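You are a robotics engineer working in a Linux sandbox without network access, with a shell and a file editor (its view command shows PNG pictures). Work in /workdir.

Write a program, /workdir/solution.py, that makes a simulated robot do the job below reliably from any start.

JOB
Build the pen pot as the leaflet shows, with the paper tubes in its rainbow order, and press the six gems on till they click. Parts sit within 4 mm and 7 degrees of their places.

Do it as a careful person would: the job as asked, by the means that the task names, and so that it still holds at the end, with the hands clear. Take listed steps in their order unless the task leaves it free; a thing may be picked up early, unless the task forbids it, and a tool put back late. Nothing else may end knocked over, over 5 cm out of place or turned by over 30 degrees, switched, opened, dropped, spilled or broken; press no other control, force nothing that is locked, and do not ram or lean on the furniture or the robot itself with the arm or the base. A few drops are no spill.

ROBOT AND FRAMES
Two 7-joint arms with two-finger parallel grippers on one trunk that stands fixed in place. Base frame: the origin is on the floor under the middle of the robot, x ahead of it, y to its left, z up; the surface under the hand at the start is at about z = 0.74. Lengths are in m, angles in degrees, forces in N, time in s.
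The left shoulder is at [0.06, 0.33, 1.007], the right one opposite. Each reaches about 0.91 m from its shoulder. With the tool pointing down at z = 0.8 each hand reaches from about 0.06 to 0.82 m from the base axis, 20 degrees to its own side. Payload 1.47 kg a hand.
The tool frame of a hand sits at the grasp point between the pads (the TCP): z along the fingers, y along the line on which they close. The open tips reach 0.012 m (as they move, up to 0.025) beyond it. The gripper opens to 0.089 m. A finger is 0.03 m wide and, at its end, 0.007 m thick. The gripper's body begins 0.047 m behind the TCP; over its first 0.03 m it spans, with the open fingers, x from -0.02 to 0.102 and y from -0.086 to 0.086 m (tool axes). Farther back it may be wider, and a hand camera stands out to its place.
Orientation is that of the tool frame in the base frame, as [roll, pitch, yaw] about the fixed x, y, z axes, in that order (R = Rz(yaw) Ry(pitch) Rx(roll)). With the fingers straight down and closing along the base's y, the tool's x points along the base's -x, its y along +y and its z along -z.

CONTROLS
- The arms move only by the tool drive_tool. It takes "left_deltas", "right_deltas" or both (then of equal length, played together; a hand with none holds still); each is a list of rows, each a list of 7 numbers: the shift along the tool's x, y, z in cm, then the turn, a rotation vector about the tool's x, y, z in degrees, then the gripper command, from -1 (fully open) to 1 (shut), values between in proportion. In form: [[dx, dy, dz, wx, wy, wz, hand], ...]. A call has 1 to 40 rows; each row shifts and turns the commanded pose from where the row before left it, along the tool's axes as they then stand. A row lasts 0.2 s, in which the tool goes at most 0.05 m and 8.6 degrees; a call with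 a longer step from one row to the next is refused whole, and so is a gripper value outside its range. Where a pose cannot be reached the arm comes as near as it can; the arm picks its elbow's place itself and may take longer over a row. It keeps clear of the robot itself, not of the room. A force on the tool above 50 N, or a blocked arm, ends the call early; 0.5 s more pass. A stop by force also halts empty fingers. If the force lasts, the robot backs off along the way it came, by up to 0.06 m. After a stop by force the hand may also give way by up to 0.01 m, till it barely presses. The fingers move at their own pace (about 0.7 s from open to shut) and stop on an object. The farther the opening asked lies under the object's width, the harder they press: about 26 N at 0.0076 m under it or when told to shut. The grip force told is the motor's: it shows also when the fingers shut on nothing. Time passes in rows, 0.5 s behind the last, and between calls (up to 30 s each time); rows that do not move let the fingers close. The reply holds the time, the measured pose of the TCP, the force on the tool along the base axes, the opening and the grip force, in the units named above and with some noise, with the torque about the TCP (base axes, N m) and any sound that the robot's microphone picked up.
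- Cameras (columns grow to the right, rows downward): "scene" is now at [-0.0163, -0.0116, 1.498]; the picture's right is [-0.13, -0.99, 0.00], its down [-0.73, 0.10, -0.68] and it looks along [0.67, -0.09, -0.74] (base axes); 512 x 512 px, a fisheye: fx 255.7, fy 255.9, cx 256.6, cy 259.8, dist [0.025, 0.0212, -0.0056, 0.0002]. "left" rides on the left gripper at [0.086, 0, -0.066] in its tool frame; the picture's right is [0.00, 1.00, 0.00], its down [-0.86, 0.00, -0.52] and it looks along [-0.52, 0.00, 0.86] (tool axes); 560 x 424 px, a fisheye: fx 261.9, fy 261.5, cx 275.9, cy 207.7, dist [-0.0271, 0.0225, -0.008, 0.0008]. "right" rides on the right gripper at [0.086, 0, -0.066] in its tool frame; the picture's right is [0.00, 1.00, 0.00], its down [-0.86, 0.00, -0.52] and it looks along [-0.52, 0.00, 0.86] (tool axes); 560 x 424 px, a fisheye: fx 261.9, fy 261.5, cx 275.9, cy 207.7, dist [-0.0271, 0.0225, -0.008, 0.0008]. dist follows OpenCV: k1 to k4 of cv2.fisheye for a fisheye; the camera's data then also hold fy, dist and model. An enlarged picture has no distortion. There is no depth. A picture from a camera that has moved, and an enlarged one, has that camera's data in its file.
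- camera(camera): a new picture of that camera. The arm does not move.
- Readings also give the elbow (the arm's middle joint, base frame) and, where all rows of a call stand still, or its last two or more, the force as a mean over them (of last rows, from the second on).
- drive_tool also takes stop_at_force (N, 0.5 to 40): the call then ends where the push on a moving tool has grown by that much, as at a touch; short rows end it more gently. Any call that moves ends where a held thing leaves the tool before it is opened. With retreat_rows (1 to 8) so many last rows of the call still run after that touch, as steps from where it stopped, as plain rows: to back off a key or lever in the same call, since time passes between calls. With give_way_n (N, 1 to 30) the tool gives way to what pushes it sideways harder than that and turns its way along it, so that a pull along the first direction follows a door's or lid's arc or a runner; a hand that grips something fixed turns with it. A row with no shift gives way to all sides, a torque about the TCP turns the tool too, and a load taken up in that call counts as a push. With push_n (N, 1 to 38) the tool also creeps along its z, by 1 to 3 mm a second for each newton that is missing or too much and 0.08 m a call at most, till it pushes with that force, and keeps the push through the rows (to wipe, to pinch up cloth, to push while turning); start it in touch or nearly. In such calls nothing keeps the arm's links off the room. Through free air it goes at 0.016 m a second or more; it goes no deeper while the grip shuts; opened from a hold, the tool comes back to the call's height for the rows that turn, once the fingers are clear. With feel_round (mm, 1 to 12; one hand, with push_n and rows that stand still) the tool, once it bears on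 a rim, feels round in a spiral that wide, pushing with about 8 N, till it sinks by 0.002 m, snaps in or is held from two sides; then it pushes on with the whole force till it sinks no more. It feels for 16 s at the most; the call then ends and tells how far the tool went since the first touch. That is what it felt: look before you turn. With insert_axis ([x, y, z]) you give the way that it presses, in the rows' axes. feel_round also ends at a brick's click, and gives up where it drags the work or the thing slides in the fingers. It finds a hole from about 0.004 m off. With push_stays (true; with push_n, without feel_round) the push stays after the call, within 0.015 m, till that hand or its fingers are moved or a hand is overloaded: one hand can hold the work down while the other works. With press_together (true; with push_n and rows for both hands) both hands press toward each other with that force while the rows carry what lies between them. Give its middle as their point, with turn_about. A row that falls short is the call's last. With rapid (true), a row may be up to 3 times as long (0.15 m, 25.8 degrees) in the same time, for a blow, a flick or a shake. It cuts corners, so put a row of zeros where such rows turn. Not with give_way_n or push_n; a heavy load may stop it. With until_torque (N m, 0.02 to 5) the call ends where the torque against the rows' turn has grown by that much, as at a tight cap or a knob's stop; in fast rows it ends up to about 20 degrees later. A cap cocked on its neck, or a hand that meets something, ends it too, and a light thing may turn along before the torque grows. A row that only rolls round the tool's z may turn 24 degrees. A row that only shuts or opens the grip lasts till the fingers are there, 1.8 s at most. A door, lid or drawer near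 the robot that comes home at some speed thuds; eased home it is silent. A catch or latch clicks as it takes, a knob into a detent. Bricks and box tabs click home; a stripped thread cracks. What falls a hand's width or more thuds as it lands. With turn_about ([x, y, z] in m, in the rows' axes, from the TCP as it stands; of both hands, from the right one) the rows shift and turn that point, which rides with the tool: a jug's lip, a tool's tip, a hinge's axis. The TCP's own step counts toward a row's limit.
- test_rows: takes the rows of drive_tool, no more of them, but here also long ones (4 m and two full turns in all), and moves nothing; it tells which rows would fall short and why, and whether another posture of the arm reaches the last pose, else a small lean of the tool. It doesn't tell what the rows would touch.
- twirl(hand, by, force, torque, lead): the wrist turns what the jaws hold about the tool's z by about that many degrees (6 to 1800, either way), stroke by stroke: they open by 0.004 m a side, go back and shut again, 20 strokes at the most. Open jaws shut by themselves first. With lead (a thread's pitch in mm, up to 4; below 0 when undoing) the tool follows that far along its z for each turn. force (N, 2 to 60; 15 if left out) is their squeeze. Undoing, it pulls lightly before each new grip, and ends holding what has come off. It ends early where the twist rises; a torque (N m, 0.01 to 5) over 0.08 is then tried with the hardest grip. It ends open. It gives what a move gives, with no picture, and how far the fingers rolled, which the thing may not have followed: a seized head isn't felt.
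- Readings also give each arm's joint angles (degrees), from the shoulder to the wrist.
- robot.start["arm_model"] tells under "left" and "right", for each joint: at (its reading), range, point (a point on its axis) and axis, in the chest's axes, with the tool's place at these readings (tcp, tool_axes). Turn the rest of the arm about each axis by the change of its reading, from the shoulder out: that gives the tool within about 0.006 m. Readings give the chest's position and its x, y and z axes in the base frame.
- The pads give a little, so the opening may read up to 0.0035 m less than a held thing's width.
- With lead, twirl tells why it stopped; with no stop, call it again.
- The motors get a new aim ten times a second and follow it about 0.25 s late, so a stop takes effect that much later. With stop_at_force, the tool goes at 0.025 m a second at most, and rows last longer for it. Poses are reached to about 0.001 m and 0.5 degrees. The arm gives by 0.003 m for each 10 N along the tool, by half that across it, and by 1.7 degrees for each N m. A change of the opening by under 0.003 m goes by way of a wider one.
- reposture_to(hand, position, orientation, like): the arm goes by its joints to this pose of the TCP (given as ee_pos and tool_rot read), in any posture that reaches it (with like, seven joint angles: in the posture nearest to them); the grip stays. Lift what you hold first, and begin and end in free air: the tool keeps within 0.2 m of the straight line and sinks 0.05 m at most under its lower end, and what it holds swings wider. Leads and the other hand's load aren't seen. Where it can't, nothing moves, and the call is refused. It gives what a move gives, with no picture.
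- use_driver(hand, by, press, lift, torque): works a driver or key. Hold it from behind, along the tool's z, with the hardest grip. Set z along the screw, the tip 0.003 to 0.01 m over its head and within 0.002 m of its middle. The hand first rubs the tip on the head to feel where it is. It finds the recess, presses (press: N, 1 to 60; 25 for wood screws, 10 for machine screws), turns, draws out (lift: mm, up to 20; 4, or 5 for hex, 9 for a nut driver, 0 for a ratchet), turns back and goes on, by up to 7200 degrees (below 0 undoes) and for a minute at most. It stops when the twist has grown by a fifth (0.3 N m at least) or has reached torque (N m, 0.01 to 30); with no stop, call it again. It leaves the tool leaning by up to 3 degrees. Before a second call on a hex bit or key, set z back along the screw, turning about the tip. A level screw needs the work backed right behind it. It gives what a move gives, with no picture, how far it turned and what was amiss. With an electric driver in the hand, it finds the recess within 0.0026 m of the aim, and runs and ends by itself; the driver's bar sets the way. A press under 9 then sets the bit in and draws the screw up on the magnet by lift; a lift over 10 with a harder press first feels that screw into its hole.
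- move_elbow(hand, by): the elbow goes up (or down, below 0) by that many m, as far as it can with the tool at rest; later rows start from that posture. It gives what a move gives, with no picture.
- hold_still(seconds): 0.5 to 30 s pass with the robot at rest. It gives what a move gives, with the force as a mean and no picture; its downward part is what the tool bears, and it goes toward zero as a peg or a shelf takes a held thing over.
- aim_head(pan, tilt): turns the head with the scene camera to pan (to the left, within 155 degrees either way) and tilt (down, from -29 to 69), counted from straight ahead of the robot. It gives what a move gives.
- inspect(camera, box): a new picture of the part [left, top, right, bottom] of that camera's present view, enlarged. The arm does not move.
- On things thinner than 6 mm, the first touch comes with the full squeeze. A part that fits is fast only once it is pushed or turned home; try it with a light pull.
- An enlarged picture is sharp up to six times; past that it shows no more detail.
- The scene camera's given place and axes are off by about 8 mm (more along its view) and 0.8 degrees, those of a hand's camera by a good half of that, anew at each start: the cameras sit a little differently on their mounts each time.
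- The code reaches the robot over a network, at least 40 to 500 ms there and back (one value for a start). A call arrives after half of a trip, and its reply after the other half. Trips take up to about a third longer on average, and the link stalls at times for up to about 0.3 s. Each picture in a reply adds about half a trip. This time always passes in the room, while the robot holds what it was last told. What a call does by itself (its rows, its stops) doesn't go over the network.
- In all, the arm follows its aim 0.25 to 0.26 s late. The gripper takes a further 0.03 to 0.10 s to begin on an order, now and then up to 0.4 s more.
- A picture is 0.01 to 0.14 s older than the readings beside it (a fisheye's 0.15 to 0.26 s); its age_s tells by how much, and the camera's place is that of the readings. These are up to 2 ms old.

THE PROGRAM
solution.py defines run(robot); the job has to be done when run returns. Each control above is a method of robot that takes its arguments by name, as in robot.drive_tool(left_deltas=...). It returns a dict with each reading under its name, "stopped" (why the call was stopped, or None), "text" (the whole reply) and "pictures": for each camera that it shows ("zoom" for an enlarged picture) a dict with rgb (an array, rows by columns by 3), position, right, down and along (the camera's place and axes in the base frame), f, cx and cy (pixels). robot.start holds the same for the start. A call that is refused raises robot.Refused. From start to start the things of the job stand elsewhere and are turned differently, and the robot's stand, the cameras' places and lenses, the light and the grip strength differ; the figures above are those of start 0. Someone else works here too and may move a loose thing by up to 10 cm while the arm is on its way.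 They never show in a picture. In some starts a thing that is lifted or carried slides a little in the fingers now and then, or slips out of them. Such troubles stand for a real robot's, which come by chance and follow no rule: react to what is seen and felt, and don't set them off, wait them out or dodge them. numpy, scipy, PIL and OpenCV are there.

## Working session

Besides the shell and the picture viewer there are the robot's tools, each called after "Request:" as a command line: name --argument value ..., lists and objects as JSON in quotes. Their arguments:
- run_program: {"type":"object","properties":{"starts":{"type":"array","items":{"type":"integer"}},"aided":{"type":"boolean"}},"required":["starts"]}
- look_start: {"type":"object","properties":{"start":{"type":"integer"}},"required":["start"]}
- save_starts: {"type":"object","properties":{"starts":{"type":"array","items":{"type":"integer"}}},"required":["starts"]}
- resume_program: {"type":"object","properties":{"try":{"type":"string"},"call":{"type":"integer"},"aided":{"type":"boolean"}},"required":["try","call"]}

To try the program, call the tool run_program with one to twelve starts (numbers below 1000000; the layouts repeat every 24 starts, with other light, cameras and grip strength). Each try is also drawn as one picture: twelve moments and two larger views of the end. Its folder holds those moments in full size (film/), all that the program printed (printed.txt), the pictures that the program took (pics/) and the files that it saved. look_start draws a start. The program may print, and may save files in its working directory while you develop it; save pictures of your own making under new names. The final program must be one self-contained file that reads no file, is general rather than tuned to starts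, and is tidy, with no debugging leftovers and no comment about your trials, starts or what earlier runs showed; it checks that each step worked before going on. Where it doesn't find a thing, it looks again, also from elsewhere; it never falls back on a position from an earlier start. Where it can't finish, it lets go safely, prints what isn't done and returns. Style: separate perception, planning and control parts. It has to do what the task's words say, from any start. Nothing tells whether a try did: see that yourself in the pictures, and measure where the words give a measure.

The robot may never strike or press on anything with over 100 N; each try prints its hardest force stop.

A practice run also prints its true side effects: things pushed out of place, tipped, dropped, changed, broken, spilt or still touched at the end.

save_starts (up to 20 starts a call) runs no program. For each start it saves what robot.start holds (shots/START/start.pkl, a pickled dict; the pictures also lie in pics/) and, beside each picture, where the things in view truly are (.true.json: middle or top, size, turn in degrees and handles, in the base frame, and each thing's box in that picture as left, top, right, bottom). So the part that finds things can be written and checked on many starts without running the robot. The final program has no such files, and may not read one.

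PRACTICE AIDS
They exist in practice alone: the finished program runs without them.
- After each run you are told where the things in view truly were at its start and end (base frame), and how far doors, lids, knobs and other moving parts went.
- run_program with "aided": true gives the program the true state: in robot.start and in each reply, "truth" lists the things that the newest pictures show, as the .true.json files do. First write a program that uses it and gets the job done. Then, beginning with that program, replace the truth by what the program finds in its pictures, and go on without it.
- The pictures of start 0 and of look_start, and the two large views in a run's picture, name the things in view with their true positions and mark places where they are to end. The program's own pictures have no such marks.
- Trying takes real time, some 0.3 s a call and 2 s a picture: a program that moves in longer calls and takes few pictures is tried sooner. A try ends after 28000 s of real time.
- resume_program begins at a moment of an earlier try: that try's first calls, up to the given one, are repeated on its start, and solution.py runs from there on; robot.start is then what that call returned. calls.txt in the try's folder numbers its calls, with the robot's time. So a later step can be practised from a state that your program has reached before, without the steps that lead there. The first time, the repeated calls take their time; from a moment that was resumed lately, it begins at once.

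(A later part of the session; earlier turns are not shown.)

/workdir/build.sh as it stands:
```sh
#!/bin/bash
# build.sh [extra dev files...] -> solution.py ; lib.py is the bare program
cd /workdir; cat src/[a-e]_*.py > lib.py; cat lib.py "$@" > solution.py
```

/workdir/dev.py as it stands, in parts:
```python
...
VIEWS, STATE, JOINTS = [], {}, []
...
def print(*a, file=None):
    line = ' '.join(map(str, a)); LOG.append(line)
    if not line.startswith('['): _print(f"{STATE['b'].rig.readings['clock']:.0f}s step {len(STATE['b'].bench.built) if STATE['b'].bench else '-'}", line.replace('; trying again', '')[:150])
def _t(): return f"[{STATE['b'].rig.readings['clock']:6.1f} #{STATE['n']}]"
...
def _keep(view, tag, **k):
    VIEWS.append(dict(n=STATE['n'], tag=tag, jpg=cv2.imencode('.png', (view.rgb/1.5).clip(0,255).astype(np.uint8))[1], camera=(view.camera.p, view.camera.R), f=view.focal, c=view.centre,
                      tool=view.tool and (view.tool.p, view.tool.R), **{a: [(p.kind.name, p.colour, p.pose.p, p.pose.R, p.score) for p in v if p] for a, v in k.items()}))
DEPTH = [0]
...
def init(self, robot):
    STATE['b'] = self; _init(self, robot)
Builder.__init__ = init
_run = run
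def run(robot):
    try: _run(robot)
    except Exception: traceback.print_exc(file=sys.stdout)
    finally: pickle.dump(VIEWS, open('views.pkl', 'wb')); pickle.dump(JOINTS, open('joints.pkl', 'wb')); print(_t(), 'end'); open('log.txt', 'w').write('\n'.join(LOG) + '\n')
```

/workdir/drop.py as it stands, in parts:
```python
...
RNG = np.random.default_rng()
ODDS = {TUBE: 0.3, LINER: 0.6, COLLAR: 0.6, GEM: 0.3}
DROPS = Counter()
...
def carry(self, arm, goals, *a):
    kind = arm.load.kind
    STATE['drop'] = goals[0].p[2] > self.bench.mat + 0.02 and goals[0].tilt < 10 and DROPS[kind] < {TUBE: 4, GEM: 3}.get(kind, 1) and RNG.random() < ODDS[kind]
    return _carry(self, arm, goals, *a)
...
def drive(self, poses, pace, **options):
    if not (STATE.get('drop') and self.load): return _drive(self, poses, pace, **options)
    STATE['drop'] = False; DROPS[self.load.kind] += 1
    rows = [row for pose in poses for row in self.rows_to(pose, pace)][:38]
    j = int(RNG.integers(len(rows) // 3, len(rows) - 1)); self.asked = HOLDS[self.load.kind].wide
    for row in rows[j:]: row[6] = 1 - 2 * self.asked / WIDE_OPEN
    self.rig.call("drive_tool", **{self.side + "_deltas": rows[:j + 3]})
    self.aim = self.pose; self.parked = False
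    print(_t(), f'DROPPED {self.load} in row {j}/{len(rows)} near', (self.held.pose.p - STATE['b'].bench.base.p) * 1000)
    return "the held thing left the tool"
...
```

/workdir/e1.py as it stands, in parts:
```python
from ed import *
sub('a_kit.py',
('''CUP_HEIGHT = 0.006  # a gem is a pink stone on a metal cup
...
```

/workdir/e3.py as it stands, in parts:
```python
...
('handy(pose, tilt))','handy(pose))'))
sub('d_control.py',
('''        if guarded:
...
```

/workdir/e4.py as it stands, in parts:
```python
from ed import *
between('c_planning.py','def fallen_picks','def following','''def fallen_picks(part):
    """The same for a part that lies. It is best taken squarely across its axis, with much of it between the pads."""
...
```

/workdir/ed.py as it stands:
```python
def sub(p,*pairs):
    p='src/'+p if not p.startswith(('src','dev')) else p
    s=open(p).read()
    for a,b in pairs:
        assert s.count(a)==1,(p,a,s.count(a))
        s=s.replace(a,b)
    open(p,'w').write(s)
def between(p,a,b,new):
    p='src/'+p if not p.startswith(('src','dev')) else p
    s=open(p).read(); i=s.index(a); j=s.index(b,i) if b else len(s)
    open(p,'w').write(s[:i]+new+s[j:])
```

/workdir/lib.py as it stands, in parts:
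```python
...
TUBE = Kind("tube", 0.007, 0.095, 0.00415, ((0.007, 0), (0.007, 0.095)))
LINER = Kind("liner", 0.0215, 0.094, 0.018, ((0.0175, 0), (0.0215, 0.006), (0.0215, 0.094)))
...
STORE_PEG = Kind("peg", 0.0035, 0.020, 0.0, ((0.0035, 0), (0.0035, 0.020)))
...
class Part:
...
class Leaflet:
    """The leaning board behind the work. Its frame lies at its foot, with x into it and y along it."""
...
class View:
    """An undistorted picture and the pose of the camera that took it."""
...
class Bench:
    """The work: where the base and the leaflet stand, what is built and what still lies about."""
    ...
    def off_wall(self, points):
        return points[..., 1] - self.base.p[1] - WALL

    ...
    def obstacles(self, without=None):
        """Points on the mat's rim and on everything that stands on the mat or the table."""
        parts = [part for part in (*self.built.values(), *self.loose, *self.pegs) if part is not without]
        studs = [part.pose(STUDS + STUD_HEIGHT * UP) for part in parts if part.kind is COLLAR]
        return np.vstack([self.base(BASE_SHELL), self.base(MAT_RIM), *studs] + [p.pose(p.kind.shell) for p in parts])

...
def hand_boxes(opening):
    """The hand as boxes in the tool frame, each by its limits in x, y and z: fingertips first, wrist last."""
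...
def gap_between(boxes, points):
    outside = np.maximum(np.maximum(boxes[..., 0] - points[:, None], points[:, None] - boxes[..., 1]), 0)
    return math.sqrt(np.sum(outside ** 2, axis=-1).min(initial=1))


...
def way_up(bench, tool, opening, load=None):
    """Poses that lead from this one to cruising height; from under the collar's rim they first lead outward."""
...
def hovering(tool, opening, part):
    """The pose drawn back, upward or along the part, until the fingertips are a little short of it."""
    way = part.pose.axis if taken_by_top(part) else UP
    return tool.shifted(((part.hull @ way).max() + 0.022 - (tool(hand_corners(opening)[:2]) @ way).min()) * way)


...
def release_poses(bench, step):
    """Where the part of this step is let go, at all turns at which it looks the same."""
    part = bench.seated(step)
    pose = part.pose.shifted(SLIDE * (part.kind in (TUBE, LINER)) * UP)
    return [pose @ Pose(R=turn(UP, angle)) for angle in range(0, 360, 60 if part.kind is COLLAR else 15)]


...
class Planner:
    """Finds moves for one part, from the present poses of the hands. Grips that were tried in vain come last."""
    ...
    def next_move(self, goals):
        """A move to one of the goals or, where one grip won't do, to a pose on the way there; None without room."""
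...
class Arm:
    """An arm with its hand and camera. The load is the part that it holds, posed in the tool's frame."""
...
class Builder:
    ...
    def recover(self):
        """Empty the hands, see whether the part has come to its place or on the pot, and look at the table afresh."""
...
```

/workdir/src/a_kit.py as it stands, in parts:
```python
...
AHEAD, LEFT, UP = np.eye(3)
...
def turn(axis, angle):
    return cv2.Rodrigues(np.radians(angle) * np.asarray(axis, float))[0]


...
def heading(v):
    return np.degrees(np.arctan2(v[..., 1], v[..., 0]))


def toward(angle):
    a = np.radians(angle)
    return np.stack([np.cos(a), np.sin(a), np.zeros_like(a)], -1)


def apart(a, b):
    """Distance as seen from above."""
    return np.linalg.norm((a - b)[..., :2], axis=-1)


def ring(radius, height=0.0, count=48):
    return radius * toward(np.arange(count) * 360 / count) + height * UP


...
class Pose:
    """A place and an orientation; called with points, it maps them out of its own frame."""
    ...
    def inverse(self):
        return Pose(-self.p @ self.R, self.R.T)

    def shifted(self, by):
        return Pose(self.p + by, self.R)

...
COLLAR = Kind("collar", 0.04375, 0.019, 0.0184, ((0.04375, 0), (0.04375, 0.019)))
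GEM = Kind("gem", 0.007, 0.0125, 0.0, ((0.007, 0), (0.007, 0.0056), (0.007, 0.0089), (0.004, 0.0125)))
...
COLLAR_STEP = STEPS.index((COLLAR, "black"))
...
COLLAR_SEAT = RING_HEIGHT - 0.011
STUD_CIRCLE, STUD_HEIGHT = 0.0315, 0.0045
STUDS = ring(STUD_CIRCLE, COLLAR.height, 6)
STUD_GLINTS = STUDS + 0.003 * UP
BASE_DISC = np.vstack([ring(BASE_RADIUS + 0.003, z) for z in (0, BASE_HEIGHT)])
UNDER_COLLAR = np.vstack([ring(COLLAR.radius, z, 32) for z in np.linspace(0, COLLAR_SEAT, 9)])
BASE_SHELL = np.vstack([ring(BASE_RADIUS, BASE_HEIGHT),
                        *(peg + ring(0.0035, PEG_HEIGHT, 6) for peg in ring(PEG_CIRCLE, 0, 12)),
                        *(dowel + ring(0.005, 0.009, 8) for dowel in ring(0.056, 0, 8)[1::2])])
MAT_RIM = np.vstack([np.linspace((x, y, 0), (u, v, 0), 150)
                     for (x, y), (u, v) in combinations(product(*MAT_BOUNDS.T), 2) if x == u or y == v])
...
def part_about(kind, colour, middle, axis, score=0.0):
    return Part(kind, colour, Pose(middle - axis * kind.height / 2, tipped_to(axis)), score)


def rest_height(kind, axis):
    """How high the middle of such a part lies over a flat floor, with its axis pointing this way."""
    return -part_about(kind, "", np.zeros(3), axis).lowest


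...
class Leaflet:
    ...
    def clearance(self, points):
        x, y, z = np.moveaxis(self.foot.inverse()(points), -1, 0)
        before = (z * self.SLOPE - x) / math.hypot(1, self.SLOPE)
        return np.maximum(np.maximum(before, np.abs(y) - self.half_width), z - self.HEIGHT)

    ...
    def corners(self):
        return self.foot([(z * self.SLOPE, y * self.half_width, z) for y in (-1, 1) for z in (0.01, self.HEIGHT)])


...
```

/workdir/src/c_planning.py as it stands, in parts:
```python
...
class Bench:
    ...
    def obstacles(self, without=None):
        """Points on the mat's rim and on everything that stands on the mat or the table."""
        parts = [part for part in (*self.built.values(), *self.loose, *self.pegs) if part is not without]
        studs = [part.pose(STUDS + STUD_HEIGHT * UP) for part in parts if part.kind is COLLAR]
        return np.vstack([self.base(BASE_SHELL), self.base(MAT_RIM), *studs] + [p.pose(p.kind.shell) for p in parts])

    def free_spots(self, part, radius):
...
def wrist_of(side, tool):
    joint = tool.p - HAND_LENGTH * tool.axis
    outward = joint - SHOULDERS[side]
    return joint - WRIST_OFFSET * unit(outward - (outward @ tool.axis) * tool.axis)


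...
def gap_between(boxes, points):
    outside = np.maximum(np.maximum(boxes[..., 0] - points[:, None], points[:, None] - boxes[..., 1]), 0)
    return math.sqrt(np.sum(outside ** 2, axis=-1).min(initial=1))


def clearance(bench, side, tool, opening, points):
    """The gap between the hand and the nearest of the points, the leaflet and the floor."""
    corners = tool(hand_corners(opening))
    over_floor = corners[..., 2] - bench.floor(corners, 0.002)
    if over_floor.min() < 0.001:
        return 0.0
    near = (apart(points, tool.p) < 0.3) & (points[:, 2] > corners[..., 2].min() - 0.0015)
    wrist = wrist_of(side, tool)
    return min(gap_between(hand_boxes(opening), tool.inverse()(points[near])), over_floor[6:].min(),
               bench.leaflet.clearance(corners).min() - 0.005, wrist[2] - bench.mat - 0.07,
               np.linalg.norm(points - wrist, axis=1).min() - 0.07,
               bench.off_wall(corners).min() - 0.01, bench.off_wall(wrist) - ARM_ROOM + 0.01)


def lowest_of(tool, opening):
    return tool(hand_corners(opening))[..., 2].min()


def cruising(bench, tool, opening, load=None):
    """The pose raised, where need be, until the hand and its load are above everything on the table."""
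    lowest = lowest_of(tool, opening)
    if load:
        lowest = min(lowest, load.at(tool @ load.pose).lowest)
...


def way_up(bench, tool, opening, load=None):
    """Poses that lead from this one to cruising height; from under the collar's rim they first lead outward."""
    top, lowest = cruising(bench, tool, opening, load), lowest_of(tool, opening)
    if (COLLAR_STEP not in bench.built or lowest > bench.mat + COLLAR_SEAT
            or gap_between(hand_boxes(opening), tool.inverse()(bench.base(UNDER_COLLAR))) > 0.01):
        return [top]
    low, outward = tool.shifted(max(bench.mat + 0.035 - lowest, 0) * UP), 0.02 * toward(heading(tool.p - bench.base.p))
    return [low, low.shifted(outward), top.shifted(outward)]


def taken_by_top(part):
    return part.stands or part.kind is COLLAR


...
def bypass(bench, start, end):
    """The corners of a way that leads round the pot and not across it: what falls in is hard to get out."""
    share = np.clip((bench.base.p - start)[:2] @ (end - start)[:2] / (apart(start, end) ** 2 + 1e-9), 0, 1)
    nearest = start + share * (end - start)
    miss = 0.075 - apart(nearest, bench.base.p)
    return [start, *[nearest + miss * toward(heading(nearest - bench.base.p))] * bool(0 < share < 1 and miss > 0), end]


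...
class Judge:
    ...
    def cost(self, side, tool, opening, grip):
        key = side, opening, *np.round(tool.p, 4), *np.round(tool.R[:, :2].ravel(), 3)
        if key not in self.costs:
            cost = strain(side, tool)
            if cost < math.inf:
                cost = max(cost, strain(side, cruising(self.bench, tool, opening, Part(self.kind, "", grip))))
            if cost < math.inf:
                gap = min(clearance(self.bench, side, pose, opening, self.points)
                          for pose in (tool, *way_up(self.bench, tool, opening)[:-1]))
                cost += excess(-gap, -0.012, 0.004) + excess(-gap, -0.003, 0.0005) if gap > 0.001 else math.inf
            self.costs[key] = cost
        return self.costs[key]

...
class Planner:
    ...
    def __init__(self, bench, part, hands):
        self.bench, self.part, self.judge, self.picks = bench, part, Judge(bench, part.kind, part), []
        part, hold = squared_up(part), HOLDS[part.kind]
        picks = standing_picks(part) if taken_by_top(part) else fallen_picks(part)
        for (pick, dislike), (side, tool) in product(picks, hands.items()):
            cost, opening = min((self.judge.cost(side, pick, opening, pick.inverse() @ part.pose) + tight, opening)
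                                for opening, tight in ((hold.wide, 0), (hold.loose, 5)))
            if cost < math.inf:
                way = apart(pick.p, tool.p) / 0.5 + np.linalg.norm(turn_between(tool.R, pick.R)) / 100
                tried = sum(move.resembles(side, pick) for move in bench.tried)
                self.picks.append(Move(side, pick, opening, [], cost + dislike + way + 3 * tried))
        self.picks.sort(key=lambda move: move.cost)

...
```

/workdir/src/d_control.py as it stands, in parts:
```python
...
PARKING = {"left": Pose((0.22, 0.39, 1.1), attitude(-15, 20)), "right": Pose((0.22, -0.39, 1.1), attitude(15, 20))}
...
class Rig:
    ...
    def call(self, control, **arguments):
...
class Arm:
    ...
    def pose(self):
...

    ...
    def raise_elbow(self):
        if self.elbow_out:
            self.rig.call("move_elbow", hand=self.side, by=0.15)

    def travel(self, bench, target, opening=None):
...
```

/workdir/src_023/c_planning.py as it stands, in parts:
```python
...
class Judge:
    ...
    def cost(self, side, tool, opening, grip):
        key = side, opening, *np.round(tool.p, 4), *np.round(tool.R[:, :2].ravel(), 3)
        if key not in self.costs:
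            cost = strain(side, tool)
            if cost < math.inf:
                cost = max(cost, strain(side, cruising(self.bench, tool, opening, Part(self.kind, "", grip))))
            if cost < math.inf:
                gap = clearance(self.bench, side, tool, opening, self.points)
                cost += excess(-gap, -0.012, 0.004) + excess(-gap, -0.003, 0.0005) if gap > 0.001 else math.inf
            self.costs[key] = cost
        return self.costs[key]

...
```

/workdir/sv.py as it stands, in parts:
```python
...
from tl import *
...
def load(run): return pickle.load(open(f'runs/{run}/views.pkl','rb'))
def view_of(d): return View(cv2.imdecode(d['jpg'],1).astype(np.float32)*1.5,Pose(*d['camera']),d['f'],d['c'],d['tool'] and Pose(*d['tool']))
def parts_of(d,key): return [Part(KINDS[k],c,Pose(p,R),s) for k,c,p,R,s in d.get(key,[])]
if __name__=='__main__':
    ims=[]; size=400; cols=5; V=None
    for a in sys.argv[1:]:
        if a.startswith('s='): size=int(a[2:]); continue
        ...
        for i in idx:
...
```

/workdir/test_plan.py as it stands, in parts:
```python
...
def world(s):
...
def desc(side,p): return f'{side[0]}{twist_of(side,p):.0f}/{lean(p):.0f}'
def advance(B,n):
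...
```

```bash
cd /workdir && python - <<'E'
from ed import *
sub('d_control.py',("""        if self.elbow_out:
            self.rig.call("move_elbow", hand=self.side, by=0.15)""","""        if self.elbow_out:
            with suppress(Trouble):
                self.rig.call("move_elbow", hand=self.side, by=0.15)"""))
E
./build.sh; cat > z9.py <<'E'
from test_plan import *
rng=np.random.default_rng(int(sys.argv[2])); tilt=float(sys.argv[3])
for trial in range(int(sys.argv[1])):
    s=trial%12; B=world(s); advance(B,15); B.loose=[]
    while True:
        r,a=rng.uniform(.0575,.085),rng.uniform(0,360); ax=turn(UP,rng.uniform(0,360))@turn(LEFT,tilt)@UP
        p=part_about(GEM,'pink',B.base(r*toward(a))+rest_height(GEM,ax)*UP,ax,1)
        if np.linalg.norm(p.pose(GEM.shell)[:,None]-B.obstacles()[None],axis=2).min()>0.0015: break
    B.loose=[p]; t=time.time(); m=Planner(B,p,dict(PARKING)).next_move(release_poses(B,15)); t=time.time()-t
    txt=f'{s} r{r*1000:.0f} a{a:.0f}'
    if not m: print(txt,'NONE'); continue
    c=B.built[13]; pts=np.vstack([B.obstacles(p)]+[c.pose(ring(.0445,z,120)) for z in (0,.006,.012,.019)])
    h=hovering(m.pick,m.opening,p); ways=[[m.pick,h]+way_up(B,h,m.opening),[m.pick]+way_up(B,m.pick,.014)]
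    g=[min(gap_between(hand_boxes(o),Pose(a.p+k*(b.p-a.p),a.R).inverse()(pts[pts[:,2]>B.mat+.002])) for a,b in zip(w,w[1:]) for k in np.linspace(0,1,25)) for w,o in zip(ways,(m.opening,.014))]
    print(txt,desc(m.side,m.pick),f'cost {m.cost:.1f} open {m.opening} steps {[len(w) for w in ways]} gaps {g[0]*1000:.1f} {g[1]*1000:.1f} {t:.1f}s')
E
python z9.py 24 0 0 > o1.txt & python z9.py 16 1 90 > o2.txt; wait; cat o1.txt o2.txt
```

```text
0 r75 a97 l-61/42 cost 8.0 open 0.028 steps [3, 2] gaps 11.0 10.7 2.3s
1 r74 a263 r72/48 cost 11.5 open 0.028 steps [3, 2] gaps 12.4 12.0 3.0s
2 r83 a294 r73/36 cost 10.0 open 0.028 steps [3, 2] gaps 4.5 4.5 2.5s
3 r81 a12 NONE
4 r62 a311 NONE
5 r66 a152 r-51/42 cost 10.3 open 0.028 steps [5, 4] gaps 4.2 4.0 3.0s
6 r61 a241 l110/48 cost 29.9 open 0.028 steps [5, 4] gaps 2.5 1.9 3.8s
7 r74 a138 r98/-24 cost 12.8 open 0.028 steps [5, 4] gaps 4.2 1.5 5.1s
8 r84 a247 l-66/-24 cost 6.9 open 0.028 steps [3, 2] gaps 9.4 9.2 5.2s
9 r76 a140 r-52/42 cost 11.2 open 0.028 steps [3, 4] gaps 6.9 7.6 3.7s
10 r77 a189 r-73/36 cost 11.8 open 0.028 steps [5, 4] gaps 0.7 1.0 4.0s
11 r71 a320 r95/42 cost 13.1 open 0.028 steps [5, 4] gaps 2.9 1.9 3.1s
0 r67 a206 l54/42 cost 11.7 open 0.028 steps [5, 4] gaps 5.6 5.4 2.4s
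1 r74 a122 l-60/42 cost 9.6 open 0.028 steps [5, 4] gaps 6.0 7.3 3.9s
2 r82 a82 l-64/42 cost 6.9 open 0.028 steps [3, 2] gaps 15.4 15.3 3.2s
3 r60 a300 NONE
4 r64 a316 NONE
5 r67 a54 l-72/48 cost 17.1 open 0.02 steps [5, 4] gaps 3.3 3.5 1.5s
6 r79 a83 l-70/42 cost 6.4 open 0.028 steps [3, 2] gaps 14.4 13.9 3.6s
7 r69 a71 l-74/48 cost 8.0 open 0.028 steps [5, 4] gaps 9.2 9.6 4.1s
8 r73 a108 l-66/48 cost 8.7 open 0.028 steps [5, 2] gaps 10.7 9.1 4.3s
9 r63 a339 NONE
10 r60 a226 l93/42 cost 32.3 open 0.028 steps [5, 4] gaps 2.9 0.4 4.3s
11 r70 a344 r79/42 cost 22.0 open 0.02 steps [5, 4] gaps 0.0 0.0 3.1s
0 r72 a342 NONE
1 r84 a112 r-61/55 cost 6.6 open 0.028 steps [3, 2] gaps 9.5 14.0 9.6s
2 r80 a147 l52/55 cost 15.6 open 0.028 steps [5, 2] gaps 6.5 9.4 10.9s
3 r58 a271 NONE
4 r67 a284 r68/55 cost 14.1 open 0.028 steps [5, 4] gaps 5.5 5.7 5.8s
5 r70 a48 NONE
6 r63 a94 l-68/55 cost 8.4 open 0.028 steps [5, 4] gaps 5.4 4.5 15.2s
7 r65 a175 r-62/55 cost 29.4 open 0.028 steps [5, 4] gaps 2.5 3.1 12.8s
8 r84 a261 l53/55 cost 17.9 open 0.028 steps [5, 2] gaps 6.9 7.8 11.6s
9 r65 a58 NONE
10 r72 a42 l80/-20 cost 9.3 open 0.028 steps [3, 4] gaps 3.6 0.0 10.1s
11 r79 a221 r-61/55 cost 19.0 open 0.028 steps [5, 4] gaps 3.2 4.6 11.5s
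0 r59 a231 NONE
1 r74 a94 r-89/45 cost 10.7 open 0.028 steps [5, 4] gaps 5.0 6.4 12.6s
2 r72 a184 NONE
3 r62 a295 NONE
```

```bash
cd /workdir && python - <<'E'
from ed import *
between('c_planning.py','def way_up','def taken_by_top','''def way_up(bench, tool, opening, load=None):
    """Poses that lead from this one to cruising height; from under the collar's rim they first lead outward."""
    way, lowest = [tool], lowest_of(tool, opening) - bench.mat
    while (COLLAR_STEP in bench.built and lowest < COLLAR_SEAT and len(way) < 8
           and gap_between(hand_boxes(opening), way[-1].inverse()(bench.base(UNDER_COLLAR))) < 0.007):
        low = lowest_of(way[-1], opening) < bench.mat + 0.03
        way.append(way[-1].shifted(0.016 * UP if low else 0.012 * toward(heading(tool.p - bench.base.p))))
    return way[1:] + [cruising(bench, way[-1], opening, load)]


''')
sub('c_planning.py',("miss = 0.075 -","miss = 0.09 -"))
sub('a_kit.py',("UNDER_COLLAR = np.vstack([ring(COLLAR.radius, z, 32) for z in np.linspace(0, COLLAR_SEAT, 9)])","UNDER_COLLAR = np.vstack([ring(COLLAR.radius, z) for z in np.linspace(0, COLLAR_SEAT + COLLAR.height, 12)])"))
E
./build.sh; python z9.py 24 0 0 > o1.txt & python z9.py 12 1 90 > o2.txt; wait; cat o1.txt o2.txt
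```

```text
0 r75 a97 l-61/42 cost 8.0 open 0.028 steps [3, 2] gaps 11.0 10.7 6.4s
1 r74 a263 r72/48 cost 11.5 open 0.028 steps [3, 2] gaps 12.4 12.0 8.1s
2 r83 a294 r73/36 cost 10.0 open 0.028 steps [3, 3] gaps 4.5 4.5 6.6s
3 r81 a12 NONE
4 r62 a311 NONE
5 r66 a152 r-51/42 cost 10.3 open 0.028 steps [4, 5] gaps 4.2 4.0 7.9s
6 r61 a241 l110/48 cost 29.9 open 0.028 steps [4, 5] gaps 2.5 1.9 11.3s
7 r74 a138 r98/-24 cost 12.8 open 0.028 steps [3, 2] gaps 4.2 1.5 12.1s
8 r84 a247 l-66/-24 cost 6.9 open 0.028 steps [3, 2] gaps 9.4 9.2 9.7s
9 r76 a140 r-52/42 cost 11.2 open 0.028 steps [3, 2] gaps 6.9 7.6 7.8s
10 r77 a189 r-73/36 cost 11.8 open 0.028 steps [4, 5] gaps 0.7 1.0 10.9s
11 r71 a320 r95/42 cost 13.1 open 0.028 steps [4, 5] gaps 2.9 1.9 8.7s
0 r67 a206 l54/42 cost 11.7 open 0.028 steps [4, 5] gaps 5.6 5.4 7.7s
1 r74 a122 l-60/42 cost 9.6 open 0.028 steps [4, 3] gaps 6.0 5.6 11.7s
2 r82 a82 l-64/42 cost 6.9 open 0.028 steps [3, 2] gaps 15.4 15.3 8.6s
3 r60 a300 NONE
4 r64 a316 NONE
5 r67 a54 l-72/48 cost 17.1 open 0.02 steps [4, 5] gaps 3.3 3.5 3.5s
6 r79 a83 l-70/42 cost 6.4 open 0.028 steps [3, 2] gaps 14.4 13.9 9.0s
7 r69 a71 l-74/48 cost 8.0 open 0.028 steps [3, 2] gaps 8.1 7.0 12.9s
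8 r73 a108 l-66/48 cost 8.7 open 0.028 steps [3, 2] gaps 8.7 9.1 10.2s
9 r63 a339 NONE
10 r60 a226 l93/42 cost 32.3 open 0.028 steps [4, 5] gaps 2.9 0.4 11.5s
11 r70 a344 r79/42 cost 20.8 open 0.02 steps [4, 5] gaps 0.0 0.0 7.0s
0 r72 a342 NONE
1 r84 a112 r-61/55 cost 6.6 open 0.028 steps [3, 2] gaps 9.5 14.0 22.3s
2 r80 a147 l52/55 cost 15.6 open 0.028 steps [3, 2] gaps 6.2 9.4 29.0s
3 r58 a271 NONE
4 r67 a284 r68/55 cost 14.1 open 0.028 steps [4, 5] gaps 5.5 5.7 16.9s
5 r70 a48 NONE
6 r63 a94 l-68/55 cost 8.4 open 0.028 steps [4, 5] gaps 5.4 4.5 38.6s
7 r65 a175 r-62/55 cost 29.4 open 0.028 steps [4, 5] gaps 2.5 3.1 29.0s
8 r84 a261 l53/55 cost 17.7 open 0.028 steps [3, 2] gaps 6.9 7.8 31.3s
9 r65 a58 NONE
10 r72 a42 l80/-20 cost 9.3 open 0.028 steps [3, 3] gaps 3.6 0.0 24.5s
11 r79 a221 r-61/55 cost 19.0 open 0.028 steps [4, 4] gaps 3.2 4.6 28.4s
```

```bash
cd /workdir && python - <<'E'
from ed import *
sub('c_planning.py',("""                gap = min(clearance(self.bench, side, pose, opening, self.points)
                          for pose in (tool, *way_up(self.bench, tool, opening)[:-1]))
""","""                gap = clearance(self.bench, side, tool, opening, self.points)
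                for pose in way_up(self.bench, tool, opening)[:-1] if gap > 0.001 else ():
                    gap = min(gap, clearance(self.bench, side, pose, opening, self.points))
"""),
("""        studs = [part.pose(STUDS + STUD_HEIGHT * UP) for part in parts if part.kind is COLLAR]
        return np.vstack([self.base(BASE_SHELL), self.base(MAT_RIM), *studs] + [p.pose(p.kind.shell) for p in parts])
""","""        trim = [part.pose(COLLAR_TRIM) for part in parts if part.kind is COLLAR]
        return np.vstack([self.base(BASE_SHELL), self.base(MAT_RIM), *trim] + [p.pose(p.kind.shell) for p in parts])
"""),
("""    outside = np.maximum(np.maximum(boxes[..., 0] - points[:, None], points[:, None] - boxes[..., 1]), 0)
    return math.sqrt(np.sum(outside ** 2, axis=-1).min(initial=1))
""","""    squares = sum(np.maximum(np.maximum(low[:, None] - values, values - high[:, None]), 0) ** 2
                  for values, (low, high) in zip(points.T, boxes.transpose(1, 2, 0)))
    return math.sqrt(squares.min(initial=1))
"""),
("np.linalg.norm(points - wrist, axis=1).min() - 0.07,","np.linalg.norm(points[near] - wrist, axis=1).min(initial=1) - 0.07,"),
("    near = (apart(points, tool.p) < 0.3) & (points[:, 2] > corners[..., 2].min() - 0.0015)\n    wrist = wrist_of(side, tool)\n",
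 "    near, wrist = points[:, 2] > corners[..., 2].min() - 0.0015, wrist_of(side, tool)\n"),
("tool.inverse()(points[near])), over_floor","tool.inverse()(points[near])), over_floor"),
)
sub('a_kit.py',("STUD_GLINTS = STUDS + 0.003 * UP\n","STUD_GLINTS = STUDS + 0.003 * UP\nCOLLAR_TRIM = np.vstack([STUDS + STUD_HEIGHT * UP, *(ring(0.0447, z, 70) for z in np.linspace(0, COLLAR.height, 5))])\n"),
("ring(COLLAR.radius, z) for z in np.linspace(0, COLLAR_SEAT + COLLAR.height, 12)","ring(0.0447, z) for z in np.linspace(0, COLLAR_SEAT + COLLAR.height, 12)"))
E
./build.sh; python z9.py 24 0 0 > o1.txt & python z9.py 12 1 90 > o2.txt; wait; cat o1.txt o2.txt
```

```text
0 r75 a97 l-61/42 cost 8.0 open 0.028 steps [3, 2] gaps 10.8 10.4 1.0s
1 r74 a263 r72/48 cost 11.5 open 0.028 steps [3, 2] gaps 12.3 11.8 1.0s
2 r83 a294 r73/36 cost 10.4 open 0.028 steps [3, 3] gaps 4.5 4.5 1.1s
3 r81 a12 NONE
4 r62 a311 NONE
5 r66 a152 r-51/42 cost 10.3 open 0.028 steps [4, 5] gaps 4.2 4.0 0.6s
6 r61 a241 l110/48 cost 29.9 open 0.028 steps [4, 5] gaps 2.5 1.9 0.8s
7 r74 a138 r98/-24 cost 12.8 open 0.028 steps [3, 2] gaps 4.2 1.5 1.0s
8 r84 a247 l-66/-24 cost 6.9 open 0.028 steps [3, 2] gaps 9.4 9.2 1.5s
9 r76 a140 r-52/42 cost 11.2 open 0.028 steps [3, 2] gaps 6.8 7.6 1.0s
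10 r77 a189 r-74/42 cost 12.3 open 0.028 steps [4, 2] gaps 5.2 7.5 1.3s
11 r71 a320 r95/42 cost 13.1 open 0.028 steps [4, 5] gaps 2.9 1.9 0.8s
0 r67 a206 l54/42 cost 11.7 open 0.028 steps [4, 5] gaps 5.6 5.4 0.6s
1 r74 a122 l-60/42 cost 9.6 open 0.028 steps [4, 5] gaps 6.0 7.3 1.2s
2 r82 a82 l-64/42 cost 6.9 open 0.028 steps [3, 2] gaps 15.4 15.3 1.3s
3 r60 a300 NONE
4 r64 a316 NONE
5 r67 a54 l-72/48 cost 17.1 open 0.02 steps [4, 5] gaps 3.3 3.5 0.6s
6 r79 a83 l-70/42 cost 6.4 open 0.028 steps [3, 2] gaps 14.4 13.9 1.4s
7 r69 a71 l-74/48 cost 8.0 open 0.028 steps [3, 2] gaps 8.0 6.9 1.2s
8 r73 a108 l-66/48 cost 8.7 open 0.028 steps [3, 2] gaps 8.7 9.0 1.1s
9 r63 a339 NONE
10 r60 a226 l93/42 cost 32.7 open 0.028 steps [4, 5] gaps 2.7 0.4 0.7s
11 r70 a344 r79/48 cost 22.4 open 0.02 steps [4, 5] gaps 2.0 4.1 0.8s
0 r72 a342 NONE
1 r84 a112 r-61/55 cost 6.6 open 0.028 steps [3, 2] gaps 9.4 13.7 2.9s
2 r80 a147 l52/55 cost 15.6 open 0.028 steps [4, 2] gaps 6.5 9.4 2.8s
3 r58 a271 NONE
4 r67 a284 r68/55 cost 14.1 open 0.028 steps [4, 5] gaps 5.5 5.7 2.3s
5 r70 a48 NONE
6 r63 a94 l-68/55 cost 8.4 open 0.028 steps [4, 5] gaps 5.4 4.5 2.8s
7 r65 a175 r-62/55 cost 29.4 open 0.028 steps [4, 5] gaps 2.5 3.1 2.6s
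8 r84 a261 l53/55 cost 17.7 open 0.028 steps [3, 2] gaps 6.7 7.7 2.9s
9 r65 a58 NONE
10 r72 a42 l80/-20 cost 9.7 open 0.028 steps [3, 3] gaps 3.5 0.0 2.7s
11 r79 a221 r-61/55 cost 19.0 open 0.028 steps [4, 5] gaps 3.2 4.5 2.7s
```

```bash
cd /workdir && python - <<'E'
from ed import *
sub('c_planning.py',("""            cost, opening = min((self.judge.cost(side, pick, opening, pick.inverse() @ part.pose) + tight, opening)
                                for opening, tight in ((hold.wide, 0), (hold.loose, 5)))
            if cost < math.inf:
""","""            grip = pick.inverse() @ part.pose
            if self.judge.cost(side, pick, hold.width, grip) == math.inf:
                continue
            cost, opening = min((self.judge.cost(side, pick, opening, grip) + tight, opening)
                                for opening, tight in ((hold.wide, 0), (hold.loose, 5)))
            if cost < math.inf:
"""))
E
./build.sh; (python z9.py 12 1 90; python test_plan.py gem 14 3; python test_plan.py edge 6 3) > o2.txt & (python test_plan.py tube 16 5;python test_plan.py liner 8 5; python test_plan.py stand 12 5) > o1.txt; wait; cat o2.txt o1.txt
```

```text
0 r72 a342 NONE
1 r84 a112 r-61/55 cost 6.6 open 0.028 steps [3, 2] gaps 9.4 13.7 1.8s
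2 r80 a147 l52/55 cost 15.6 open 0.028 steps [4, 2] gaps 6.5 9.4 1.6s
3 r58 a271 NONE
4 r67 a284 r68/55 cost 14.1 open 0.028 steps [4, 5] gaps 5.5 5.7 1.2s
5 r70 a48 NONE
6 r63 a94 l-68/55 cost 8.4 open 0.028 steps [4, 5] gaps 5.4 4.5 1.6s
7 r65 a175 r-62/55 cost 29.4 open 0.028 steps [4, 5] gaps 2.5 3.1 2.6s
8 r84 a261 l53/55 cost 17.7 open 0.028 steps [3, 2] gaps 6.7 7.7 2.0s
9 r65 a58 NONE
10 r72 a42 l80/-25 cost 16.5 open 0.028 steps [4, 5] gaps 3.3 1.0 1.8s
11 r79 a221 r-61/55 cost 19.0 open 0.028 steps [4, 5] gaps 3.2 4.5 2.0s
0 18 [-166.7  197. ] t180 h172 r50/5>72/55 t130 d0(3.3) | r71/-25>32/5 t100 d0(2.7) | r31/0>68/60 t30 d0(4.3) | r7/6>8/6 t0 d0(1.3) 25.4s
1 14 [-121.3  124.8] t130 h-16 l14/-20>-2/10 t100 d0(1.8) | l-2/0>-66/60 t30 d0(4.7) | r-25/12>-8/12 t0 d0(1.6) 8.9s
2 17 [-116.1 -156.3] t180 h-10 r-4/0>-75/50 t130 d0(2.5) | r-74/-25>-60/5 t100 d0(2.9) | r-58/0>-75/60 t30 d0(4.6) | r-14/6>-58/6 t0 d0(1.9) 16.5s
3 14 [-149.4  109.3] t130 h-25 l-5/-5>-37/25 t100 d0(2.5) | r-96/0>-68/60 t30 d0(5.6) | l23/18>-4/18 t0 d0(1.9) 7.4s
4 15 [ 77.9 132.4] t90 h79 NONE 0.4s
5 18 [ 51.9 317.9] t180 h154 l-69/45>-26/-5 t130 d0(3.9) | l-27/10>-65/-20 t100 d0(2.7) | r50/0>69/60 t30 d0(6.0) | l23/12>54/12 t0 d0(2.8) 9.0s
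6 16 [-171.6  166.7] t130 h173 l11/0>61/-30 t100 d0(3.1) | l-117/0>-77/60 t30 d0(6.2) | l-30/-0>-64/-0 t0 d0(2.3) 6.9s
7 16 [-19.9 -84.3] t180 h99 NONE 6.6s
8 14 [49.6 56.3] t130 h-91 l-69/55>-80/55 t130 d0(6.5) | l-78/-25>-33/5 t100 d0(2.6) | l-32/0>-73/60 t30 d0(4.5) | l3/-0>3/-0 t0 d0(1.3) 8.1s
9 15 [-205.3 -109.8] t130 h-76 r-67/-30>6/8 t100 d0(26.1) | l69/0>75/60 t30 d0(4.9) | l59/18>24/18 t0 d0(2.8) 4.4s
10 14 [-178.7 -170.7] t130 h-51 r-61/-25>-13/5 t100 d0(2.7) | r-13/-5>81/55 t30 d0(4.7) | r-41/-0>-22/-0 t0 d0(1.8) 5.7s
11 15 [  33.5 -240.5] t180 h-13 r-40/0>-82/50 t130 d0(2.9) | r-81/-25>-67/5 t100 d0(3.1) | r-65/-5>-97/55 t30 d0(5.2) | r-6/-0>1/-0 t0 d0(1.4) 12.3s
0 18 [-90.6  75.3] t180 h-115 l59/45>56/-5 t130 d0(4.7) | r-4/15>17/-15 t100 d0(2.4) | l-97/0>-69/60 t30 d0(6.2) | r-13/6>8/6 t0 d0(1.4) 18.4s
1 14 [ -22.5 -253.6] t130 h-172 r6/0>-71/-30 t100 d0(5.1) | r108/0>81/60 t30 d0(6.2) | r-41/6>-23/6 t0 d0(1.7) 4.7s
0 14 [-199.   -15.9] t46 h180 r-26/0>-3/-16 t30 d0(5.5) | r12/6>13/6 t0 d0(1.3) 2.2s
1 14 [-199.   66.] t46 h180 l40/0>-0/-16 t30 d0(5.7) | r-1/18>7/18 t0 d0(2.3) 2.0s
2 18 [-199.  -378.9] t42 h180 r15/-5>-3/-17 t30 d0(5.2) | r12/-0>2/-0 t0 d0(1.4) 2.1s
3 19 [-199.   207.7] t47 h180 l10/0>4/-17 t30 d0(5.4) | l-11/6>-34/6 t0 d0(5.1) 1.6s
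4 14 [-199.  -222.5] t58 h180 r-14/0>-38/-28 t30 d0(6.0) | r7/6>5/6 t0 d0(2.0) 2.4s
5 17 [-199.   119.8] t56 h180 l21/0>59/-26 t30 d0(6.3) | l-1/6>-8/6 t0 d0(1.6) 2.0s
0 0 [ 41.6 162.5] t90 h-174 later | l28/15>-2/15 t90 d0(2.0) | r-60/-25>-66/65 t180 d0(5.7) | r-4/12>-2/12 t0 d0(1.0) 7.7s
1 1 [48.4 86. ] t90 h-160 l44/15>-2/15 t90 d0(4.9) | r-75/30>-87/-60 t0 d0(6.0) | r-0/6>-8/6 t0 d0(0.9) 8.5s
2 1 [75.5 90.4] t90 h54 r26/15>46/15 t90 d0(2.7) | l-73/-30>-55/60 t180 d0(5.9) | r6/6>-8/6 t0 d0(0.8) 6.7s
3 0 [ 5.3 90.6] t90 h39 l-124/-30>-63/60 t180 d0(12.9) | r42/18>1/18 t0 d0(2.1) 3.5s
4 0 [-43.2 134.5] t90 h-69 l-53/30>-84/-60 t180 d0(7.6) | l-27/18>-0/18 t0 d0(2.2) 2.4s
5 5 [ -25.5 -207.5] t90 h-27 l12/25>76/-65 t180 d0(8.7) | l-11/12>7/12 t0 d0(1.3) 3.1s
6 0 [ -4.1 171. ] t90 h161 l-8/0>-1/0 t90 d0(5.1) | r-76/30>-103/-60 t0 d0(6.3) | l15/6>0/6 t0 d0(1.0) 6.6s
7 2 [ 57.8 184.9] t90 h-51 l-50/-30>-72/60 t0 d0(13.4) | r-17/6>-12/6 t0 d0(0.9) 2.5s
8 11 [-23.5 123. ] t90 h-180 l20/-25>-105/65 t180 d0(10.4) | l18/6>3/6 t0 d0(0.9) 7.6s
9 9 [22.3 81.5] t90 h15 later | l11/10>-29/10 t90 d0(12.7) | l-32/-25>-79/65 t0 d0(6.3) | l-17/12>10/12 t0 d0(0.9) 7.9s
10 7 [ -12.1 -102.2] t90 h177 r-17/-30>-75/60 t180 d0(5.7) | r19/6>-13/6 t0 d0(0.9) 4.1s
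11 7 [-82.1 -64.5] t90 h69 l-70/-20>-67/70 t180 d0(7.6) | l-4/6>1/6 t0 d0(0.8) 7.4s
0 11 [-38.8 231. ] t90 h163 r-57/30>-76/-60 t0 d0(6.6) | r-4/12>-3/12 t0 d0(1.0) 3.0s
1 2 [ 80.5 255.4] t90 h22 l51/10>84/10 t90 d0(10.4) | r19/-15>67/75 t0 d0(6.4) | r-11/12>-8/12 t0 d0(1.0) 7.3s
2 5 [  40.6 -218.9] t90 h-53 r-55/-15>-75/75 t0 d0(17.9) | r18/12>-12/12 t0 d0(0.8) 2.1s
3 3 [  38.1 -136. ] t90 h100 later | r64/30>90/-60 t180 d0(12.8) | r48/24>1/24 t0 d0(3.0) 1.8s
0 12 [  22.  -368.9] t90 h177 r11/15>-77/-75 t0 d0(7.8) | r-4/12>-5/12 t0 d0(1.0) 7.0s
1 12 [  66.2 -100.4] t90 h141 r-57/-5>-63/-5 t90 d0(3.0) | r-64/35>-61/-55 t0 d0(4.8) | r12/12>-10/12 t0 d0(0.9) 20.7s
2 12 [-123.3  -44.4] t90 h-49 r-70/-30>-76/60 t0 d0(4.3) | r1/12>-10/12 t0 d0(0.9) 20.3s
3 12 [-79.4  79. ] t90 h-74 l-57/5>-9/5 t90 d0(1.9) | r-71/-30>-79/60 t0 d0(3.8) | r28/18>-1/18 t0 d0(2.3) 19.2s
4 12 [-72.9 151.5] t90 h132 l-33/15>-85/-75 t0 d0(9.3) | l34/18>13/18 t0 d0(1.8) 11.0s
5 12 [-140.8  311.7] t90 h-63 l-62/-30>-67/60 t0 d0(3.2) | l-6/12>9/12 t0 d0(1.2) 13.6s
6 12 [-109.6   -4.8] t90 h-167 l52/15>84/-75 t0 d0(9.1) | l-4/6>13/6 t0 d0(0.8) 11.0s
7 12 [-45.5  96.8] t90 h-157 l61/25>58/-65 t0 d0(6.0) | l15/6>8/6 t0 d0(1.0) 9.7s
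0 18 [-120.7 -374.7] t0 h0 r31/6>8/6 t0 d0(1.2) 1.2s
1 16 [-207.2  419.3] t0 h0 l-81/36>-59/36 t0 d0(4.8) 1.6s
2 15 [-81.8  -5.9] t0 h0 l53/36>49/36 t0 d0(9.1) 1.0s
3 14 [-125.9  318.9] t0 h0 l-64/12>-4/12 t0 d0(2.2) 1.1s
4 18 [-142.   332.2] t0 h0 l-15/6>43/6 t0 d0(2.8) 1.2s
5 14 [-224.6    2.8] t0 h0 r-43/12>2/12 t0 d0(2.6) 2.0s
6 15 [  69.3 -154.2] t0 h0 r85/6>-3/6 t0 d0(3.6) 0.5s
7 18 [  66.6 -222.2] t0 h0 r85/6>-2/6 t0 d0(3.3) 0.5s
8 18 [ -40.2 -221.6] t0 h0 r-4/-0>-10/-0 t0 d0(1.4) 1.9s
9 19 [  83.4 -111. ] t0 h0 r10/24>-1/24 t0 d0(7.1) 0.2s
10 16 [ -22.  -218.3] t0 h0 r29/-0>65/-0 t0 d0(2.5) 0.5s
11 18 [ -55.7 -233.6] t0 h0 r4/-0>-4/-0 t0 d0(1.3) 1.3s
```

```bash
cd /workdir && python - <<'E'
from ed import *
sub('dev.py',
("tool=view.tool and (view.tool.p, view.tool.R),","tool=view.tool and (view.tool.p, view.tool.R), bare=cv2.imencode('.png', view.bare)[1],"),
("_run = run\n",'''def _pp(p): return p and (p.kind.name, p.colour, p.pose.p, p.pose.R, p.score)
def _up(t): return t and Part({k.name: k for k in (TUBE, LINER, COLLAR, GEM, STORE_PEG)}[t[0]], t[1], Pose(t[2], t[3]), t[4])
STATES = {}
def dump_state(b):
    B = b.bench
    if b.head_error is not None: STATES[STATE['n']] = dict(base=(B.base.p, B.base.R), leaf=(B.leaflet.foot.p, B.leaflet.foot.R, B.leaflet.half_width), built={s: _pp(p) for s, p in B.built.items()},
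        loose=[_pp(p) for p in B.loose], pegs=[_pp(p) for p in B.pegs], err=b.head_error, step=b.step, snaps=b.rig.snaps,
        arms={s: (a.mount.p, a.mount.R, a.gains, a.aim.p, a.aim.R, a.asked, a.parked, {k: v for k, v in a.lens.items() if k != 'rgb'}) for s, a in b.arms.items()})
def load_state(b, d):
    B = b.bench = Bench(Pose(*d['base']), Leaflet(Pose(*d['leaf'][:2]), d['leaf'][2])); B.built = {s: _up(p) for s, p in d['built'].items()}
    B.loose, B.pegs, b.head_error, b.step, b.rig.snaps = [_up(p) for p in d['loose']], [_up(p) for p in d['pegs']], d['err'], d['step'], d['snaps']
    for s, a in b.arms.items():
        t = d['arms'][s]; a.mount, a.gains, a.aim, a.asked, a.parked, a.lens = Pose(t[0], t[1]), t[2], Pose(t[3], t[4]), t[5], t[6], dict(t[7], rgb=np.zeros((424, 560, 3)))
def _marked(name):
    f = getattr(Builder, name)
    def g(self):
        if not any(a.load for a in self.arms.values()): dump_state(self)
        return f(self)
    setattr(Builder, name, g)
_marked('go_on'); _marked('recover')
_travel = Arm.travel
def travel(self, bench, target, opening=None):
    _travel(self, bench, target, opening)
    e = np.linalg.norm(self.pose.p - target.p); el = self.rig.readings[self.side + '_elbow']
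    if e > 0.005 or bench.off_wall(np.array(el)) < 0.17: print(_t(), f'   !! travel off {e*1000:.1f} elbow gap {bench.off_wall(np.array(el))*1000:.0f}')
Arm.travel = travel
_run = run
'''),
("finally: pickle.dump(VIEWS,","finally: pickle.dump(STATES, open('states.pkl', 'wb')); pickle.dump(VIEWS,"),
)
s=open('sv.py').read()
s=s.replace("def view_of(d): return View(","def view_of(d):\n    v=_view_of(d)\n    if 'bare' in d: v.bare=cv2.imdecode(d['bare'],0)\n    return v\ndef _view_of(d): return View(")
open('sv.py','w').write(s)
s=open('drop.py').read()
s=s.replace("ODDS = {TUBE: 0.3, LINER: 0.6, COLLAR: 0.6, GEM: 0.3}","ODDS = {TUBE: 0.2, LINER: 0.6, COLLAR: 0.7, GEM: 0.35}").replace("{TUBE: 4, GEM: 3}.get(kind, 1)","{TUBE: 3, GEM: 3, COLLAR: 2}.get(kind, 1)").replace("len(rows) // 3","len(rows) // 4")
open('drop.py','w').write(s)
E
cat > res.py <<'E'
"""res.py run call -> resume.py (dev hook that restores the builder's state)"""
import pickle,base64,sys
S=pickle.load(open(f'runs/{sys.argv[1]}/states.pkl','rb'))
if len(sys.argv)<3: print({n:len(d['built']) for n,d in S.items()}); sys.exit()
n=int(sys.argv[2])
open('resume.py','w').write(f'''
import base64
RESUME = pickle.loads(base64.b64decode("{base64.b64encode(pickle.dumps(S[n])).decode()}"))
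def init2(self, robot):
    robot.start['pictures'] = dict(left=None, right=None)
    init(self, robot); STATE['n'] = {n}; load_state(self, RESUME)
    self.rig.call('hold_still', seconds=0.5)
    print(_t(), 'calib resumed base', self.bench.base.p*1000, f'{{heading(self.bench.base.R[:,0]):.2f}}')
    {"self.recover()" if len(sys.argv)>3 else "pass"}
Builder.__init__ = init2
''')
E
./build.sh dev.py drop.py; python -m pyflakes lib.py 2>/dev/null; python -c "import solution"
```

```text
(no output)
```

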